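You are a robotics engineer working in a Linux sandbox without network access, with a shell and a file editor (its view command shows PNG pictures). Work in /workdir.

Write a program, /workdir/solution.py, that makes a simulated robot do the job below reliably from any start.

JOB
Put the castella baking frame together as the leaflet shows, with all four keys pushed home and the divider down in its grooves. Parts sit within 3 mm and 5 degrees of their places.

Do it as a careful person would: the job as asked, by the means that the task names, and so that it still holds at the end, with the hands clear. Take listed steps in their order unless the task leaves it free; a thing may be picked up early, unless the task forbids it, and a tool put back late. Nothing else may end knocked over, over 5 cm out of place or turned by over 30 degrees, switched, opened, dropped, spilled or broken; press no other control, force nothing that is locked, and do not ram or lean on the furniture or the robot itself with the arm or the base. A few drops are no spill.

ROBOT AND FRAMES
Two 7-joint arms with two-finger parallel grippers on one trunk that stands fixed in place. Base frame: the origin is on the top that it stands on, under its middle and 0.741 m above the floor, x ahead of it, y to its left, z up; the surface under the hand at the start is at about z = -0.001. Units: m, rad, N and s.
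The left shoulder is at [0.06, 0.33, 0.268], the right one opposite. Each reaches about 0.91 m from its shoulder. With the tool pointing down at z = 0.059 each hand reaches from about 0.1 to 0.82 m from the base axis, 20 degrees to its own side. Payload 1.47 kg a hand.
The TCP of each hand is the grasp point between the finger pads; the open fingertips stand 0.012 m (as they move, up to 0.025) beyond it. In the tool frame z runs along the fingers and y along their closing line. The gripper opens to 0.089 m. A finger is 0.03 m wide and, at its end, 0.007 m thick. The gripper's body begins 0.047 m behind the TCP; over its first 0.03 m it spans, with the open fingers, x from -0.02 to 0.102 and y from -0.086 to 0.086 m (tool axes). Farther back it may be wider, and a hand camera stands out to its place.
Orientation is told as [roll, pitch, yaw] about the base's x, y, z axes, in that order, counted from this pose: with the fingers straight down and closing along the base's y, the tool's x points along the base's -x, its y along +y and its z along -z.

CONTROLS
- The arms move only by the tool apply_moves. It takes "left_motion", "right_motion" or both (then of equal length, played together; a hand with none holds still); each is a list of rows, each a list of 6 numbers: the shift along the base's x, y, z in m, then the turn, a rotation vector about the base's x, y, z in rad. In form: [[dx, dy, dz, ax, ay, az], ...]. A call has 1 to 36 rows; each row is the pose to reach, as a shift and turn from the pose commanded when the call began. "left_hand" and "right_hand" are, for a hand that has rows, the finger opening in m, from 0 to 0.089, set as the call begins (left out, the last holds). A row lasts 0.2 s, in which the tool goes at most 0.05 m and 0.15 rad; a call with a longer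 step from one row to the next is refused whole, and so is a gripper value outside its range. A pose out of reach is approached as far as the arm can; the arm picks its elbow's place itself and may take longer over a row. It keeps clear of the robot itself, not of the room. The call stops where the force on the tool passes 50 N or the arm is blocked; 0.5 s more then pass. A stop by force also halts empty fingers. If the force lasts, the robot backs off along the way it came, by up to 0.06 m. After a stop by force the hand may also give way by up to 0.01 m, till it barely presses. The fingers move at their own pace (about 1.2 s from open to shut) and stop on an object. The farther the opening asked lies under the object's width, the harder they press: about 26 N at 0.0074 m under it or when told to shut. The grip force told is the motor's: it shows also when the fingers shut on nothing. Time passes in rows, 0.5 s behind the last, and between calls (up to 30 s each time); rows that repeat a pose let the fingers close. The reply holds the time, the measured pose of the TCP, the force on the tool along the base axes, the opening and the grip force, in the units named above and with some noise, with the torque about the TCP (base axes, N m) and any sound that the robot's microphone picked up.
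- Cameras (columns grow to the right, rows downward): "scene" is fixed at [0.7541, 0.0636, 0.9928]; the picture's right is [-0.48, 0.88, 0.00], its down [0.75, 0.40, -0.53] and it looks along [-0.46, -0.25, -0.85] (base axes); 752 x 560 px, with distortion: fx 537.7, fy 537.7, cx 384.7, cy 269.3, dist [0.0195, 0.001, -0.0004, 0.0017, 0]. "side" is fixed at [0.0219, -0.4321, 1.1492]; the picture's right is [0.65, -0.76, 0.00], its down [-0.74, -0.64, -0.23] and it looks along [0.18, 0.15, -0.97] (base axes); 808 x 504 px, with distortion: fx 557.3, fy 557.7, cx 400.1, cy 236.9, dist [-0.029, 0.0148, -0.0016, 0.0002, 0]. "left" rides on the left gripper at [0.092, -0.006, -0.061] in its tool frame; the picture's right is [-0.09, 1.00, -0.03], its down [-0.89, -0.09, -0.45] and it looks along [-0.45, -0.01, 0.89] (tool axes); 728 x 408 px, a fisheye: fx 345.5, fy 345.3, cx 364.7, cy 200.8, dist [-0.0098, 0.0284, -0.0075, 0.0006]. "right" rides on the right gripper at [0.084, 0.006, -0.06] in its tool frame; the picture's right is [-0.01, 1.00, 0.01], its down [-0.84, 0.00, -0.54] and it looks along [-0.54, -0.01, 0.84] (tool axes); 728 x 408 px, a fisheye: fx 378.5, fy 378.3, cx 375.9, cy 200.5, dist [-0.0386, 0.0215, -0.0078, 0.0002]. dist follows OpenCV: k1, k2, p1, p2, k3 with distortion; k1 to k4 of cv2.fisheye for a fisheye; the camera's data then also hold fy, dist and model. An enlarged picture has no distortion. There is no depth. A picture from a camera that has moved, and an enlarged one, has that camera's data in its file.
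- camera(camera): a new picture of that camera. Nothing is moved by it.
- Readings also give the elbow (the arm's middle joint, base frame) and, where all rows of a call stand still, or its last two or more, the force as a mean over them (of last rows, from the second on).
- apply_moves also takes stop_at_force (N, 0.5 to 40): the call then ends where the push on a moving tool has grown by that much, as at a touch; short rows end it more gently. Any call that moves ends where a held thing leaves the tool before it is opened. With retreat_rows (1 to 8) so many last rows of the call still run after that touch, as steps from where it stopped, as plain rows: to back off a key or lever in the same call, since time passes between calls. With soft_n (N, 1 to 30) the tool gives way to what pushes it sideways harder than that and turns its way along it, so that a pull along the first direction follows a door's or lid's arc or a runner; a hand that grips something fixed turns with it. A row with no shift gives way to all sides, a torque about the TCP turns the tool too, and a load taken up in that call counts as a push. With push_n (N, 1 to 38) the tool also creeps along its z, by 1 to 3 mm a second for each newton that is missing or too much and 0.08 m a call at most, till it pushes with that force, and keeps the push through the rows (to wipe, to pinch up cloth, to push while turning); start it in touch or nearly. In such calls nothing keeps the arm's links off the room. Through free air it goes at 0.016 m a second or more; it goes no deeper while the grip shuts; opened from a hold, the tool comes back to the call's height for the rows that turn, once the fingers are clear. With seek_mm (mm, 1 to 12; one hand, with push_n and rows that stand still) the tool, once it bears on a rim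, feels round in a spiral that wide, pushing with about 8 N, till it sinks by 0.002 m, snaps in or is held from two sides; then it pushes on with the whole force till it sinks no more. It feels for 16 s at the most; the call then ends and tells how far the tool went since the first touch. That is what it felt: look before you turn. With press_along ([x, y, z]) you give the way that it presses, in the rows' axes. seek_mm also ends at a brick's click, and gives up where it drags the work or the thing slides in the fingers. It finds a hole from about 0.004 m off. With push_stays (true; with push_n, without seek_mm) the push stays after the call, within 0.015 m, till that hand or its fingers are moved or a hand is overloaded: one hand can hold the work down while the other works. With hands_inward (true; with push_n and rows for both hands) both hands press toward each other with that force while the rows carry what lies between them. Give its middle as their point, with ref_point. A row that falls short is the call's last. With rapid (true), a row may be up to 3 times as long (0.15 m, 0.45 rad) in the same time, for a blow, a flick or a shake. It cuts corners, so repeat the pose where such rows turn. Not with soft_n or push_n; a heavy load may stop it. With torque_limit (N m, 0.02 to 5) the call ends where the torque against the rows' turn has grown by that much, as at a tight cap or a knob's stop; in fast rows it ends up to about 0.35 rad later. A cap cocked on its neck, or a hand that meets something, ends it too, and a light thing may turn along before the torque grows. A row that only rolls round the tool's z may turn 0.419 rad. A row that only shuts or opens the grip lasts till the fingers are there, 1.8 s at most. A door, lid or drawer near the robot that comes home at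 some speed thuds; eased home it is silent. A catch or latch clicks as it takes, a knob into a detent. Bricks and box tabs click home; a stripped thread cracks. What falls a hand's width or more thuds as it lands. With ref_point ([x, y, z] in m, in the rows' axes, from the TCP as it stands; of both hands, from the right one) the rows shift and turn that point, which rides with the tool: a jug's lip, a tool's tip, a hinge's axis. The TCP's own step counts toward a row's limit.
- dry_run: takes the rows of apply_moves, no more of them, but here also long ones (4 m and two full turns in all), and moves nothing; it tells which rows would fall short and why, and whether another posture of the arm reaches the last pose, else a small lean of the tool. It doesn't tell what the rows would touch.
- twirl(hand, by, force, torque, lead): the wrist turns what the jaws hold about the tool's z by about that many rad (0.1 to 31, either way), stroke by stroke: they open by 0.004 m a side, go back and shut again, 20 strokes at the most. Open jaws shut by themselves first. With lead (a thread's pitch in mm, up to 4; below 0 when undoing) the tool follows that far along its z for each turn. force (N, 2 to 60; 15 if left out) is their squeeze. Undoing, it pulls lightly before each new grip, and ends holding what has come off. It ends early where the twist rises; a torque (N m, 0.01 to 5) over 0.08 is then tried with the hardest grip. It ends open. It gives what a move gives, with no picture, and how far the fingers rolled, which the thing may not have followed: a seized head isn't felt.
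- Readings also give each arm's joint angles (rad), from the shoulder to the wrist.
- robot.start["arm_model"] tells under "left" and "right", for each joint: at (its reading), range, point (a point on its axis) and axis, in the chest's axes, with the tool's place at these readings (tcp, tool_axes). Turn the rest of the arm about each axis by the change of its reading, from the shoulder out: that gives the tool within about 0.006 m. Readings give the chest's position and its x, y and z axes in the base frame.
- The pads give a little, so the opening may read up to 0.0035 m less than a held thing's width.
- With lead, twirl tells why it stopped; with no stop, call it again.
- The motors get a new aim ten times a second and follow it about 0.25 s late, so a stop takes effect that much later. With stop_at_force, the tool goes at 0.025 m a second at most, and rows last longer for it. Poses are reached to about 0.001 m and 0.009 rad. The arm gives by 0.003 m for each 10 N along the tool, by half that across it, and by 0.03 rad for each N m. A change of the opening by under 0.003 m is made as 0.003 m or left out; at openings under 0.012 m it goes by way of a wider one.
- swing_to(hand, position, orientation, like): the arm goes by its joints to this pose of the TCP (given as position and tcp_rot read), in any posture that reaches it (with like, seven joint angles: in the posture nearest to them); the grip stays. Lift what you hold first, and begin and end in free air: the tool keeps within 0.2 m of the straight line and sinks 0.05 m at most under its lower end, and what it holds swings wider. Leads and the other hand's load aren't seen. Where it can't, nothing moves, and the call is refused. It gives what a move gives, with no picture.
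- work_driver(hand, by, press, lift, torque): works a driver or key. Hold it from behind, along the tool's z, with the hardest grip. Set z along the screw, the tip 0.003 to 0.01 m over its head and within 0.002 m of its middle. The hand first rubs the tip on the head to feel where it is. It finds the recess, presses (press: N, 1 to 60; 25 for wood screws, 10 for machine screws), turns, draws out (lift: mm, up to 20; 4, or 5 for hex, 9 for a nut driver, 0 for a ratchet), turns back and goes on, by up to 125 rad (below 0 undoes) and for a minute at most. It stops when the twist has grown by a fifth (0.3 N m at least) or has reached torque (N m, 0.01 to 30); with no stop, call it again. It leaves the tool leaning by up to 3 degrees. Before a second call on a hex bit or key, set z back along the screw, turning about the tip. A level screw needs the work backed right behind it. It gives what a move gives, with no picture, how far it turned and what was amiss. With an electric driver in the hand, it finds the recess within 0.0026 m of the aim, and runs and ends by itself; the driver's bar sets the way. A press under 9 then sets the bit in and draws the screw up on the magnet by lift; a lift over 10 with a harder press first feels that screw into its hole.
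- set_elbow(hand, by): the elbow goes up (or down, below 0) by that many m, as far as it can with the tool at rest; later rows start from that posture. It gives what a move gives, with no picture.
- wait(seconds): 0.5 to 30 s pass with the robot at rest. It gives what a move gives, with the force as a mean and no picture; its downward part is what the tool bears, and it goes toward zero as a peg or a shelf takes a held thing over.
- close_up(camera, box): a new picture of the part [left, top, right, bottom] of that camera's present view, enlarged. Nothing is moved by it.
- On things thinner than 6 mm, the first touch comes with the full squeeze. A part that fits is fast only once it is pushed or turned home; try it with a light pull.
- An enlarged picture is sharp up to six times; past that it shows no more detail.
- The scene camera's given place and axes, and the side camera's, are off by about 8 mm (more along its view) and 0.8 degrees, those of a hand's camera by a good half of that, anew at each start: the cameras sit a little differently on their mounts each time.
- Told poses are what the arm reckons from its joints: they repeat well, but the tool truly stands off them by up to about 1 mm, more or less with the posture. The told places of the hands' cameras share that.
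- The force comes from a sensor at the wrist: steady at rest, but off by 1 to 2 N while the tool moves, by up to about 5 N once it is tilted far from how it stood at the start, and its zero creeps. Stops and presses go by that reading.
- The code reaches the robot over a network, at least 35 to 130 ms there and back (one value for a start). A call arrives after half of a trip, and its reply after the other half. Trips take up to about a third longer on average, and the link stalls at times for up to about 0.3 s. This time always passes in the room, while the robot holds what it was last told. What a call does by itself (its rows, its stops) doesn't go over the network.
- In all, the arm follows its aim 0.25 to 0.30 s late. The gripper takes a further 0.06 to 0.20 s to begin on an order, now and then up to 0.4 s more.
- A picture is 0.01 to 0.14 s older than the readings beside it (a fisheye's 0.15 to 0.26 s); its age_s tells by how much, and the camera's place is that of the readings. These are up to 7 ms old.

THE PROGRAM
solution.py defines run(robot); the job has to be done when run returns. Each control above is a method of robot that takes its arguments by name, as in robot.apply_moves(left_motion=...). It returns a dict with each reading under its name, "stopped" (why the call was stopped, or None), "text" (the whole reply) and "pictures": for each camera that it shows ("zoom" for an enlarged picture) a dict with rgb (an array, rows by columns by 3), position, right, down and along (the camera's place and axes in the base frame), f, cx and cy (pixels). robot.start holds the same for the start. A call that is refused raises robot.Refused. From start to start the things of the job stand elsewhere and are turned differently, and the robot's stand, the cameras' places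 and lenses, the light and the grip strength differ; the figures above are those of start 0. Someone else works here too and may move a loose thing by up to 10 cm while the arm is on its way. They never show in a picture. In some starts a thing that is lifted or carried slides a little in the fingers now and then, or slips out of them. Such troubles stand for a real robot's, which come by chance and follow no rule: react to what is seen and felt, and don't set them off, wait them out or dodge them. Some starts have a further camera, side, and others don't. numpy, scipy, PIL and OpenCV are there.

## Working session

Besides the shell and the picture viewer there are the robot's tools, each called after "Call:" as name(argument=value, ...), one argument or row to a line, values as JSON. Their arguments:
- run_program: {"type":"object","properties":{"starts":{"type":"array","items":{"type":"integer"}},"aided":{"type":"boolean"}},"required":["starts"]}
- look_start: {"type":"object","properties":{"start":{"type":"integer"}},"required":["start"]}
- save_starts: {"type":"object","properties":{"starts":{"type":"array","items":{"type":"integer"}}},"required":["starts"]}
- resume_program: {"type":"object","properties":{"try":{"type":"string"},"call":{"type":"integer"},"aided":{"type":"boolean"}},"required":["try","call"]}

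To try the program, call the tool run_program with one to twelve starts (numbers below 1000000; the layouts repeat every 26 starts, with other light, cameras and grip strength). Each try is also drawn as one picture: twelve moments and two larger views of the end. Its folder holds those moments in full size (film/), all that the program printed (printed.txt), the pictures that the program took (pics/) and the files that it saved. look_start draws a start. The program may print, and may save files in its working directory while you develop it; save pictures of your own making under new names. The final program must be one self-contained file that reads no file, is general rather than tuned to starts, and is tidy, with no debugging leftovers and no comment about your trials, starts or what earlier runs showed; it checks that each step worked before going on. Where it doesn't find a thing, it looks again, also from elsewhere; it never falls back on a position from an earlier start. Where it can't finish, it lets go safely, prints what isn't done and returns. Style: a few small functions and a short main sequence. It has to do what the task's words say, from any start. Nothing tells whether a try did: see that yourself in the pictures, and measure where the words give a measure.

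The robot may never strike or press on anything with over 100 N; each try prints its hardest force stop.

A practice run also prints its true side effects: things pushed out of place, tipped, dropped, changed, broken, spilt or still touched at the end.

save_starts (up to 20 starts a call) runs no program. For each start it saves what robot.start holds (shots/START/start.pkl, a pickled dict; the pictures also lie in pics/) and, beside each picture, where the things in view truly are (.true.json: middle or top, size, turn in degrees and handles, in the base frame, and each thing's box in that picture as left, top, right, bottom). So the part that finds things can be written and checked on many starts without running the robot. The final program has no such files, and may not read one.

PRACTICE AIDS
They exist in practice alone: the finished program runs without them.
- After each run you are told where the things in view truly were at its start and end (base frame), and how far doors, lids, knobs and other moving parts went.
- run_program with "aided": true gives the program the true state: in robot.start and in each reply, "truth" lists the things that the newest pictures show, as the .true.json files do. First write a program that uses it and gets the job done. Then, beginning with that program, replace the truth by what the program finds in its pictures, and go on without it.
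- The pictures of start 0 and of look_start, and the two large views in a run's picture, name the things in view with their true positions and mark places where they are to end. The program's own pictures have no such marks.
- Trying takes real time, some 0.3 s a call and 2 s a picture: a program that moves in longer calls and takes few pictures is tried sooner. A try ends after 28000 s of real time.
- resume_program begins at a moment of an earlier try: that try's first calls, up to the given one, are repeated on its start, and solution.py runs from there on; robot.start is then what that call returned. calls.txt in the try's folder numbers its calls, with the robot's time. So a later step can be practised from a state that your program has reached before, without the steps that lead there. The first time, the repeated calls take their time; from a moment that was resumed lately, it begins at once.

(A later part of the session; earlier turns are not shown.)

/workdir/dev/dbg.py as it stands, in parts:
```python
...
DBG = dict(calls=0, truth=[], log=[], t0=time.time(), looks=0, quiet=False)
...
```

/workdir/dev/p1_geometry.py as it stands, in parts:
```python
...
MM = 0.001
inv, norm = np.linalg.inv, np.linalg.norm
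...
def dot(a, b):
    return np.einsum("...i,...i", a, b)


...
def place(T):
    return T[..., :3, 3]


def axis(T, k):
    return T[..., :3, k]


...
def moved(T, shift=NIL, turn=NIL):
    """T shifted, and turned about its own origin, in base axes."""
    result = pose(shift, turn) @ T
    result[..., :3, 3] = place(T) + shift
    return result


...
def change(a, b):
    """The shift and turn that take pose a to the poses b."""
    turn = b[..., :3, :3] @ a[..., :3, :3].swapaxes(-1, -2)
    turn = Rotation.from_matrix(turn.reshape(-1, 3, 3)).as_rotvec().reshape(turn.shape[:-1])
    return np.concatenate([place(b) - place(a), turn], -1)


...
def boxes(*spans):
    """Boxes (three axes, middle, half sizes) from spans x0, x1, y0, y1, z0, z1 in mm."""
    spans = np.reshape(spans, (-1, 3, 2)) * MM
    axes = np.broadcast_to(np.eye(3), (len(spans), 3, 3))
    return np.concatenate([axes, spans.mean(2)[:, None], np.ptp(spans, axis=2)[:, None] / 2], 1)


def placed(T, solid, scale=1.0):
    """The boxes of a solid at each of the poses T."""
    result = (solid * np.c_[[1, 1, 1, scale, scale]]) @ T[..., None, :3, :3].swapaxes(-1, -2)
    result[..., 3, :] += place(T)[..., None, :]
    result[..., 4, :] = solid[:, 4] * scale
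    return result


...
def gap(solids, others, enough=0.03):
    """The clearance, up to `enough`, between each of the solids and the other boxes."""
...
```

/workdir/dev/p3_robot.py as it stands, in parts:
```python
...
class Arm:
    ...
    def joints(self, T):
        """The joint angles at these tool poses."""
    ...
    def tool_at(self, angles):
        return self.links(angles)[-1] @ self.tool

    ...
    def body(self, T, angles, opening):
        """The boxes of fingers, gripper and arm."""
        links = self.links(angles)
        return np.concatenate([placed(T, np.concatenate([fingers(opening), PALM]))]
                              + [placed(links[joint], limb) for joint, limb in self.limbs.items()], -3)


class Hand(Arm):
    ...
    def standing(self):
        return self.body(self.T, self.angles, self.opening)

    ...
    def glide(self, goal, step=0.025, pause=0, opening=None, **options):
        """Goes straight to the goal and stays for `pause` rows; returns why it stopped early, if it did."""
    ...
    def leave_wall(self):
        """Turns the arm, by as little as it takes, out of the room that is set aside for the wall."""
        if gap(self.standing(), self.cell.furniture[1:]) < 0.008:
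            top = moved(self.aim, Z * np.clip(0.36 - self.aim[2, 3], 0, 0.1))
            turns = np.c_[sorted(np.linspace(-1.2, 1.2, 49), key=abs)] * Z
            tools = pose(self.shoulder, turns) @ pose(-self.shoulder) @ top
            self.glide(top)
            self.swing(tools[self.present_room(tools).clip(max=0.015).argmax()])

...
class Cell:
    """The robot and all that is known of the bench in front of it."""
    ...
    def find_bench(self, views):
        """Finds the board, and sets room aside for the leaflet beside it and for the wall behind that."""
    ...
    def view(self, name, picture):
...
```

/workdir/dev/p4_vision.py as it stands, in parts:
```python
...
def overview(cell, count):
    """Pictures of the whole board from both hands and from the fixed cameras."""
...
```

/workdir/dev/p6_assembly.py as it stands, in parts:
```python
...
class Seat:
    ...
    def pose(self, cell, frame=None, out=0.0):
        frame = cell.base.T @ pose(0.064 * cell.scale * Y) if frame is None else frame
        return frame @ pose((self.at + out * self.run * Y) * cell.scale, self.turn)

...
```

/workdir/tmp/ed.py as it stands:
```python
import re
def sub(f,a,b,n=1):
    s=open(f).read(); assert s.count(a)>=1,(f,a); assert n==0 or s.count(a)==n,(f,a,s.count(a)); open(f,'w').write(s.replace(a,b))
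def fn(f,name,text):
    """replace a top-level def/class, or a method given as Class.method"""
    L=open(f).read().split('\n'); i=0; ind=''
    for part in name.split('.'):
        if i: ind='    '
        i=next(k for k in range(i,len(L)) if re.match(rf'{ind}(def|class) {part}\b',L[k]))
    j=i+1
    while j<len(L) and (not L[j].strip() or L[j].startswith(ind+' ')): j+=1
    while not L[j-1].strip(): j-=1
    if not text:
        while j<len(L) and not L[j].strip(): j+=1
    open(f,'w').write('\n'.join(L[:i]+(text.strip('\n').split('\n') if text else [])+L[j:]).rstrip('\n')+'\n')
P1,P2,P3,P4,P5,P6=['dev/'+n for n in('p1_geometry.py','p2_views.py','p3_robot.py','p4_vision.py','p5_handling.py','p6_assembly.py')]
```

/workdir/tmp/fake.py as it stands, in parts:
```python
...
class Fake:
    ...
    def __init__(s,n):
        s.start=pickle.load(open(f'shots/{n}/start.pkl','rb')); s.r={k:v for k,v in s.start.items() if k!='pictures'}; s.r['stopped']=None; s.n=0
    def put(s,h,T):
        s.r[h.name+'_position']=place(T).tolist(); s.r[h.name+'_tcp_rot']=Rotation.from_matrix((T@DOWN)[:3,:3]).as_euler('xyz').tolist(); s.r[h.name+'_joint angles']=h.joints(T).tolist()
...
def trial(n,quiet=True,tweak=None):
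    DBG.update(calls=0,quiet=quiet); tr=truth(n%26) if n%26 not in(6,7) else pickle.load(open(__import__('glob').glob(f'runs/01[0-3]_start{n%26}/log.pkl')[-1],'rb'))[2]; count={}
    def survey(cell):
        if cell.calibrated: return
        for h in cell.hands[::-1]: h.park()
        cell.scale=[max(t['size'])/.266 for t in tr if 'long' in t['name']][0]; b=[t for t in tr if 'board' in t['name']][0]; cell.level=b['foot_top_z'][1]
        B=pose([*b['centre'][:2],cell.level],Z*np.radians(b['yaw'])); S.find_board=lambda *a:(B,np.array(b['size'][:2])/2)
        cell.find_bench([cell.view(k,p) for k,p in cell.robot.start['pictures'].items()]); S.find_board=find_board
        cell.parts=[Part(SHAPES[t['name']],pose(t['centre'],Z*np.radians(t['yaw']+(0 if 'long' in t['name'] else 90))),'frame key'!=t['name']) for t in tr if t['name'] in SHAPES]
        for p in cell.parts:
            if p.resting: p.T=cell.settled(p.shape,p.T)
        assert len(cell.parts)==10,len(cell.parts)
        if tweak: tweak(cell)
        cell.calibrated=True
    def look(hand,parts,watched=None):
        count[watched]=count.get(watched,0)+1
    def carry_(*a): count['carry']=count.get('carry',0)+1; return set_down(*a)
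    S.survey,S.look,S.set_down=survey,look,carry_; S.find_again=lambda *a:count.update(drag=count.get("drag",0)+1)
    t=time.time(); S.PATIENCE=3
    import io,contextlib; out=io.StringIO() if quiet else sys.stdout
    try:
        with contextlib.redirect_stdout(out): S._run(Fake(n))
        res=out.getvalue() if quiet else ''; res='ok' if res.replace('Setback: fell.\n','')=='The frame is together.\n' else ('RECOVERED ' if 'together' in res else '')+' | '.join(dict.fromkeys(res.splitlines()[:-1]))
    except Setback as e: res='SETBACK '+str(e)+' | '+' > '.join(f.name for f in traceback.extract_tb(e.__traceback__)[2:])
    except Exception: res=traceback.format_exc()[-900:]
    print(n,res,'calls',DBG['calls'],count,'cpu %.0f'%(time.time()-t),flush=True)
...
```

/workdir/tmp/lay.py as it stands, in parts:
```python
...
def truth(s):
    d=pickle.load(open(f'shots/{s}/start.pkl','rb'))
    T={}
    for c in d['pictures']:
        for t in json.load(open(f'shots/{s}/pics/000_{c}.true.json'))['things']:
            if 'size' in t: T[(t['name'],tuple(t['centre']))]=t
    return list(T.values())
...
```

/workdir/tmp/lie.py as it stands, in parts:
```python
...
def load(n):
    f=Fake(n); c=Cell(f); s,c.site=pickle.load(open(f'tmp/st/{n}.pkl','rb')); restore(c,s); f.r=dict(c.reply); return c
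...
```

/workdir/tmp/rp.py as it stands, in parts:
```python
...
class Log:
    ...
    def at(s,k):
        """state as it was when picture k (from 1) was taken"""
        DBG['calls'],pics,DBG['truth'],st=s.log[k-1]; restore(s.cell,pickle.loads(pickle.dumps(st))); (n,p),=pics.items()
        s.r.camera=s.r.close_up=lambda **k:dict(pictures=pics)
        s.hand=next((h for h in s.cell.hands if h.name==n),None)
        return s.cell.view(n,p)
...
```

Call:
save_starts(
  starts=[32,58,84,110,136,162,59,85,111,137,163,36,62,88,114,50,76,102,128,154],
)

```text
shots/32: start.pkl, pics/000_scene.true.json, pics/000_right.true.json, pics/000_left.true.json, pics/000_side.true.json
shots/58: start.pkl, pics/000_scene.true.json, pics/000_right.true.json, pics/000_left.true.json, pics/000_side.true.json
shots/84: start.pkl, pics/000_scene.true.json, pics/000_right.true.json, pics/000_left.true.json, pics/000_side.true.json
shots/110: start.pkl, pics/000_scene.true.json, pics/000_right.true.json, pics/000_left.true.json, pics/000_side.true.json
shots/136: start.pkl, pics/000_scene.true.json, pics/000_right.true.json, pics/000_left.true.json, pics/000_side.true.json
shots/162: start.pkl, pics/000_scene.true.json, pics/000_right.true.json, pics/000_left.true.json, pics/000_side.true.json
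shots/59: start.pkl, pics/000_scene.true.json, pics/000_right.true.json, pics/000_left.true.json, pics/000_side.true.json
shots/85: start.pkl, pics/000_scene.true.json, pics/000_right.true.json, pics/000_left.true.json, pics/000_side.true.json
shots/111: start.pkl, pics/000_scene.true.json, pics/000_right.true.json, pics/000_left.true.json, pics/000_side.true.json
shots/137: start.pkl, pics/000_scene.true.json, pics/000_right.true.json, pics/000_left.true.json, pics/000_side.true.json
shots/163: start.pkl, pics/000_scene.true.json, pics/000_right.true.json, pics/000_left.true.json, pics/000_side.true.json
shots/36: start.pkl, pics/000_scene.true.json, pics/000_right.true.json, pics/000_left.true.json, pics/000_side.true.json
shots/62: start.pkl, pics/000_scene.true.json, pics/000_right.true.json, pics/000_left.true.json, pics/000_side.true.json
shots/88: start.pkl, pics/000_scene.true.json, pics/000_right.true.json, pics/000_left.true.json, pics/000_side.true.json
shots/114: start.pkl, pics/000_scene.true.json, pics/000_right.true.json, pics/000_left.true.json, pics/000_side.true.json
shots/50: start.pkl, pics/000_scene.true.json, pics/000_right.true.json, pics/000_left.true.json, pics/000_side.true.json
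shots/76: start.pkl, pics/000_scene.true.json, pics/000_right.true.json, pics/000_left.true.json, pics/000_side.true.json
shots/102: start.pkl, pics/000_scene.true.json, pics/000_right.true.json, pics/000_left.true.json, pics/000_side.true.json
shots/128: start.pkl, pics/000_scene.true.json, pics/000_right.true.json, pics/000_left.true.json, pics/000_side.true.json
shots/154: start.pkl, pics/000_scene.true.json, pics/000_right.true.json, pics/000_left.true.json, pics/000_side.true.json
```

```bash
cd /workdir; cat > tmp/first.py <<'E'
"""the first moves against the wall as placed by the true board"""
from fake import *
import glob
DBG['quiet']=True
for n in map(int,sys.argv[1:]):
    tr=truth(n%26) if n%26 not in(6,7) else pickle.load(open(glob.glob(f'runs/01[0-3]_start{n%26}/log.pkl')[-1],'rb'))[2]
    b=[t for t in tr if 'board' in t['name']][0]; l=[t for t in tr if 'leaflet' in t['name']][0]
    B=pose([*b['centre'][:2],.006],Z*np.radians(b['yaw']))
    if dot(axis(B,1),l['centre']-place(B))<0: B=moved(B,turn=np.pi*Z)
    W=placed(B,boxes((-350, -140, 378, 600, 0, 1500), (-350, 250, 520, 600, 0, 1500))); LF=placed(B @ pose(0.178 * Y, -0.52 * X), boxes((-252, 252, 0, 35, -20, 297)))
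    r=Fake(n); c=Cell(r); gaps=[]; put=r.put
    def put2(h,T):
        A=np.linspace(h.angles,h.joints(T),20); Bd=h.body(h.tool_at(A),A,.089); g=gap(Bd,W); gaps.append((g[0],g.min(),gap(Bd,LF).min())); put(h,T)
    r.put=put2; c.picture=lambda name:name
    try:
        c.find_bench([c.view(k,p) for k,p in r.start['pictures'].items()]); k=len(gaps); V=overview(c,5); g=(np.array(gaps)/MM).round()
        e=change(np.eye(4),inv(B)@c.board)[[0,1,5]]/MM
        if k or g[:,1:].min()<3 or V.count('left')<5 or V.count('right')<5 or abs(e).max()>25: print(n,'board',e.round(),'leave',g[:k].tolist(),'rest',g[k:,1:].min(0),V.count('left'),V.count('right'))
    except Setback as e: print(n,e)
E
export OMP_NUM_THREADS=1; ls shots | sort -n | xargs -P2 -n27 python tmp/first.py
```

```text
27 board [15. -1. 26.] leave [] rest [30. 30.] 5 5
32 board [-0. -3.  0.] leave [[-49.0, -55.0, 30.0], [-55.0, -55.0, 24.0]] rest [12. 21.] 5 5
50 board [-10.  -1.   9.] leave [[-15.0, -15.0, 25.0], [30.0, 30.0, 27.0]] rest [ 7. 27.] 5 5
58 board [-12.  -7.   0.] leave [[-20.0, -32.0, 30.0], [-32.0, -32.0, 25.0]] rest [16. 25.] 5 5
76 board [-0.  6.  9.] leave [[-6.0, -6.0, 27.0], [30.0, 30.0, 28.0]] rest [ 5. 17.] 5 5
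84 board [-1.  6.  0.] leave [] rest [-9. 13.] 5 5
102 board [ 2. -6.  0.] leave [[-4.0, -4.0, 27.0], [30.0, 30.0, 28.0]] rest [20. 12.] 5 5
110 board [-11.  -0.   0.] leave [[-35.0, -44.0, 30.0], [-44.0, -44.0, 24.0]] rest [ 9. 20.] 5 5
128 board [-4.  2.  9.] leave [[-70.0, -70.0, 26.0], [30.0, 30.0, 30.0]] rest [ 8. 27.] 5 5
136 board [1. 2. 0.] leave [[-9.0, -18.0, 18.0], [-18.0, -18.0, 29.0]] rest [11. 21.] 5 5
162 board [  6.  -4. -17.] leave [] rest [-5. 12.] 5 5Traceback (most recent call last):
  File "/workdir/tmp/first.py", line 7, in <module>
    b=[t for t in tr if 'board' in t['name']][0]; l=[t for t in tr if 'leaflet' in t['name']][0]
                                                    ~~~~~~~~~~~~~~~~~~~~~~~~~~~~~~~~~~~~~~~~~^^^
IndexError: list index out of range
Traceback (most recent call last):
  File "/workdir/tmp/first.py", line 7, in <module>
    b=[t for t in tr if 'board' in t['name']][0]; l=[t for t in tr if 'leaflet' in t['name']][0]
                                                    ~~~~~~~~~~~~~~~~~~~~~~~~~~~~~~~~~~~~~~~~~^^^
IndexError: list index out of range
```

```bash
cd /workdir; cat > tmp/e.py <<'E'
from ed import *
sub(P3,'''            top = moved(self.aim, Z * np.clip(0.36 - self.aim[2, 3], 0, 0.1))
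            turns = np.c_[sorted(np.linspace(-1.2, 1.2, 49), key=abs)] * Z
            tools = pose(self.shoulder, turns) @ pose(-self.shoulder) @ top
            self.glide(top)
''','''            turns = np.c_[sorted(np.linspace(-1.2, 1.2, 49), key=abs)] * Z
            tools = pose(self.shoulder + 0.03 * Z, turns) @ pose(-self.shoulder) @ self.aim
''')
sub('tmp/first.py',"; l=[t for t in tr if 'leaflet' in t['name']][0]","")
sub('tmp/first.py',"    if dot(axis(B,1),l['centre']-place(B))<0: B=moved(B,turn=np.pi*Z)\n","")
sub('tmp/first.py',"g[k:,1:].min(0)","g[k:,1:].min(0),g[k:,1].argmin(),g[0,0]")
E
PYTHONPATH=$PYTHONPATH:tmp python tmp/e.py; export OMP_NUM_THREADS=1; ls shots | sort -n | xargs -P2 -n27 python tmp/first.py
```

```text
10 board [ -8.  -7. -17.] leave [[18.0, 18.0, 30.0]] rest [30. 30.] 0 18.0 5 5
13 board [  6.  -9. -44.] leave [] rest [30. 30.] 0 30.0 5 5
24 board [-4. -5. -9.] leave [[13.0, 13.0, 23.0]] rest [17. 23.] 9 13.0 5 5
27 board [15. -1. 26.] leave [] rest [30. 30.] 0 30.0 5 5
32 board [-0. -3.  0.] leave [[-49.0, -49.0, 24.0]] rest [12. 21.] 3 -49.0 5 5
50 board [-10.  -1.   9.] leave [[-15.0, -15.0, 25.0]] rest [ 7. 27.] 8 -15.0 5 5
58 board [-12.  -7.   0.] leave [[-20.0, -20.0, 25.0]] rest [17. 22.] 3 -20.0 5 5
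76 board [-0.  6.  9.] leave [[-6.0, -6.0, 27.0]] rest [ 5. 17.] 8 -6.0 5 5
84 board [-1.  6.  0.] leave [] rest [-9. 13.] 2 30.0 5 5
102 board [ 2. -6.  0.] leave [[-4.0, -4.0, 27.0]] rest [20. 12.] 9 -4.0 5 5
110 board [-11.  -0.   0.] leave [[-35.0, -35.0, 24.0]] rest [18. 23.] 10 -35.0 5 5
128 board [-4.  2.  9.] leave [[-70.0, -70.0, 27.0]] rest [ 8. 27.] 8 -70.0 5 5
136 board [1. 2. 0.] leave [[-9.0, -9.0, 17.0]] rest [11. 21.] 3 -9.0 5 5
162 board [  6.  -4. -17.] leave [] rest [-5. 12.] 2 30.0 5 5
```

```bash
cd /workdir; cat > tmp/e.py <<'E'
from ed import *
sub(P3,'''        if gap(self.standing(), self.cell.furniture[1:]) < 0.008:
''','''        postures = np.array([self.angles, self.joints(self.aim)])
        if gap(self.body(self.tool_at(postures), postures, self.opening), self.cell.furniture[1:]).min() < 0.008:
''')
E
PYTHONPATH=$PYTHONPATH:tmp python tmp/e.py; export OMP_NUM_THREADS=1; echo 6 84 162 7 59 85 111 137 163 36 62 88 114 154 | xargs -P2 -n7 python tmp/first.py; cat > tmp/t1.py <<'E'
from rp import *
import glob
E=[]
for r in sorted(glob.glob('runs/02[467]_*')):
    L=Log(r[5:]); b=[t for e in [(0,0,L.r.start['truth'])]+L.log for t in e[2] if 'board' in t['name']][0]; B=pose([*b['centre'][:2],.006],Z*np.radians(b['yaw']))
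    L.at(1); a=change(np.eye(4),inv(B)@L.cell.board)[[0,1,5]]/MM; L.at(len(L.log)); E.append(np.r_[a,change(np.eye(4),inv(B)@L.cell.board)[[0,1,5]]/MM,(L.cell.level-b['foot_top_z'][1])/MM])
print(np.percentile(E,[0,10,50,90,100],axis=0).round(1))
E
PYTHONPATH=$PYTHONPATH:tmp python tmp/t1.py
```

```text
6 board [ 0. -6. 17.] leave [[30.0, 16.0, 24.0]] rest [16. 23.] 2 30.0 5 5
84 board [-1.  6.  0.] leave [[21.0, 10.0, 30.0]] rest [10. 20.] 2 21.0 5 5
162 board [  6.  -4. -17.] leave [[28.0, 19.0, 30.0]] rest [ 9. 12.] 3 28.0 5 5
[[ -9.2 -18.  -43.6  -7.3  -3.2 -17.5  -0.8]
 [ -4.5  -8.2 -11.3  -2.2  -2.8  -8.7  -0.6]
 [  1.6  -3.   -0.    0.5  -1.   -0.    0. ]
 [ 11.2   4.   17.5   2.3   1.    8.7   0.6]
 [ 14.8   9.   26.2   4.6   2.6  17.5   1. ]]
```

```bash
cd /workdir; for r in 34 42 27 28; do echo == $r; grep -E -B1 "SETBACK" runs/027_start$r/notes.txt | grep -v '^--' | sed -E 's/ +/ /g; s/\[ /[/g' | cut -c1-120;  grep -E "found key \[|drag|hand over" runs/027_start$r/notes.txt | tail -n +5| sed -E 's/ +/ /g; s/\[ /[/g' | cut -c1-60 | tr '\n' ';'; echo; done
```

```text
== 34
#212 key moved [1.1 0.2 -0.7 8.7 -6.1 -0. ] sup 0.94/95 err [0.8 -0.2 -0.5 0.2 0. ]
#212 SETBACK insert_keys lower_into look
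#303 key moved [2.2 1. 0. 0. 0. 22.9] sup 0.53/83 err [1.5 0.5 0.3 2. 2. ]
#303 SETBACK insert_keys fetch lift take_up take look
#331 key moved [2.7 0.8 0. -0. 0. 18.3] sup 0.57/83 err [1.7 0.5 0.4 2.7 2. ]
#331 SETBACK insert_keys fetch lift take_up take look
#235 found key [0.25 -0.04 0.01] [0. -1. 0.] 0.737;#235 drag key left [0.04 0.07 0. ] [-0. 0. -1.];
== 42
#123 short end moved [-1. -0.3 0. 0. 0. -0. ] sup 0.96/191 err [-1.1 -0. 0.4 0.1 0. ]
#123 SETBACK join slide_home study look
#266 key moved [0.8 0.8 0.1 -14.1 -6. -10.8] sup 0.94/109 err [-0.3 -0.4 -0.4 -0.7 0. ]
#266 SETBACK insert_keys lower_into look
#145 found key [0.13 -0. 0.01] [0. 1. 0.] 0.915;#229 hand over [0.64 -0.01 0.08] [0. 0. 0.04] [0. 0. -1.];#290 found key [0.13 -0.19 0.01] [0. -1. 0.] 0.802;#305 hand over [0.7 -0.01 0.08] [0. 0. 0.04] [0. 0. -1.];
== 27
#151 STOP apply_moves stopped in row 4 (right hand): the held thing left the tool; the commanded pose is now the measure
#151 SETBACK join set_down travel arrives glide take_reply check_load
#186 STOP swing_to stopped (right hand): the held thing left the tool; the commanded pose is now the measured one
#186 SETBACK join set_down travel <genexpr> arrives swing take_reply check_load
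#265 key moved [-1.3 -0. 0. 0. -0. 24.2] sup 0.56/81 err [-1.8 0.6 -0.1 6.5 4. ]
#265 SETBACK insert_keys fetch lift take_up take look
#338 key moved [-2.6 -0.7 0. -0. 0. -52.7] sup 0.58/80 err [-3.2 -0.3 -0.3 -5.9 4. ]
#338 SETBACK insert_keys fetch lift take_up take look
#290 found key [0.2 -0.14 0.06] [0. 0. 1.] 0.658;#361 found key [0.2 -0.14 0.06] [0. 0. 1.] 0.651;
== 28
#109 short end moved [0.3 -0.2 0. 0. 0. 1.1] sup 0.98/101 err [-0.1 1. -0.8 0.5 0. ]
#109 SETBACK join fetch lift take_up take look
#133 found key [0.19 0.09 0.01] [0. -1. 0.] 0.844;#219 hand over [0.67 0.13 0.08] [0. 0. 0.05] [0. 0. -1.];
```

```bash
cd /workdir && ls && wc -l dev/*.py && cat dev/build.sh
```

```text
dev
pics
runs
shots
solution.py
start0
tmp
   101 dev/dbg.py
   265 dev/p1_geometry.py
   140 dev/p2_views.py
   384 dev/p3_robot.py
   419 dev/p4_vision.py
   312 dev/p5_handling.py
   371 dev/p6_assembly.py
    16 dev/res.py
    29 dev/x1.py
    62 dev/x2.py
    27 dev/x3.py
    29 dev/x4.py
     4 dev/x5.py
    24 dev/x6.py
    26 dev/x7.py
    19 dev/x8.py
    85 dev/x_base.py
  2313 total
#!/bin/bash
# usage: build.sh [extra files]  -> solution.py
cd /workdir; cat dev/p[0-9]_*.py "$@" | grep -v '^from p[0-9]_' > solution.py
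```

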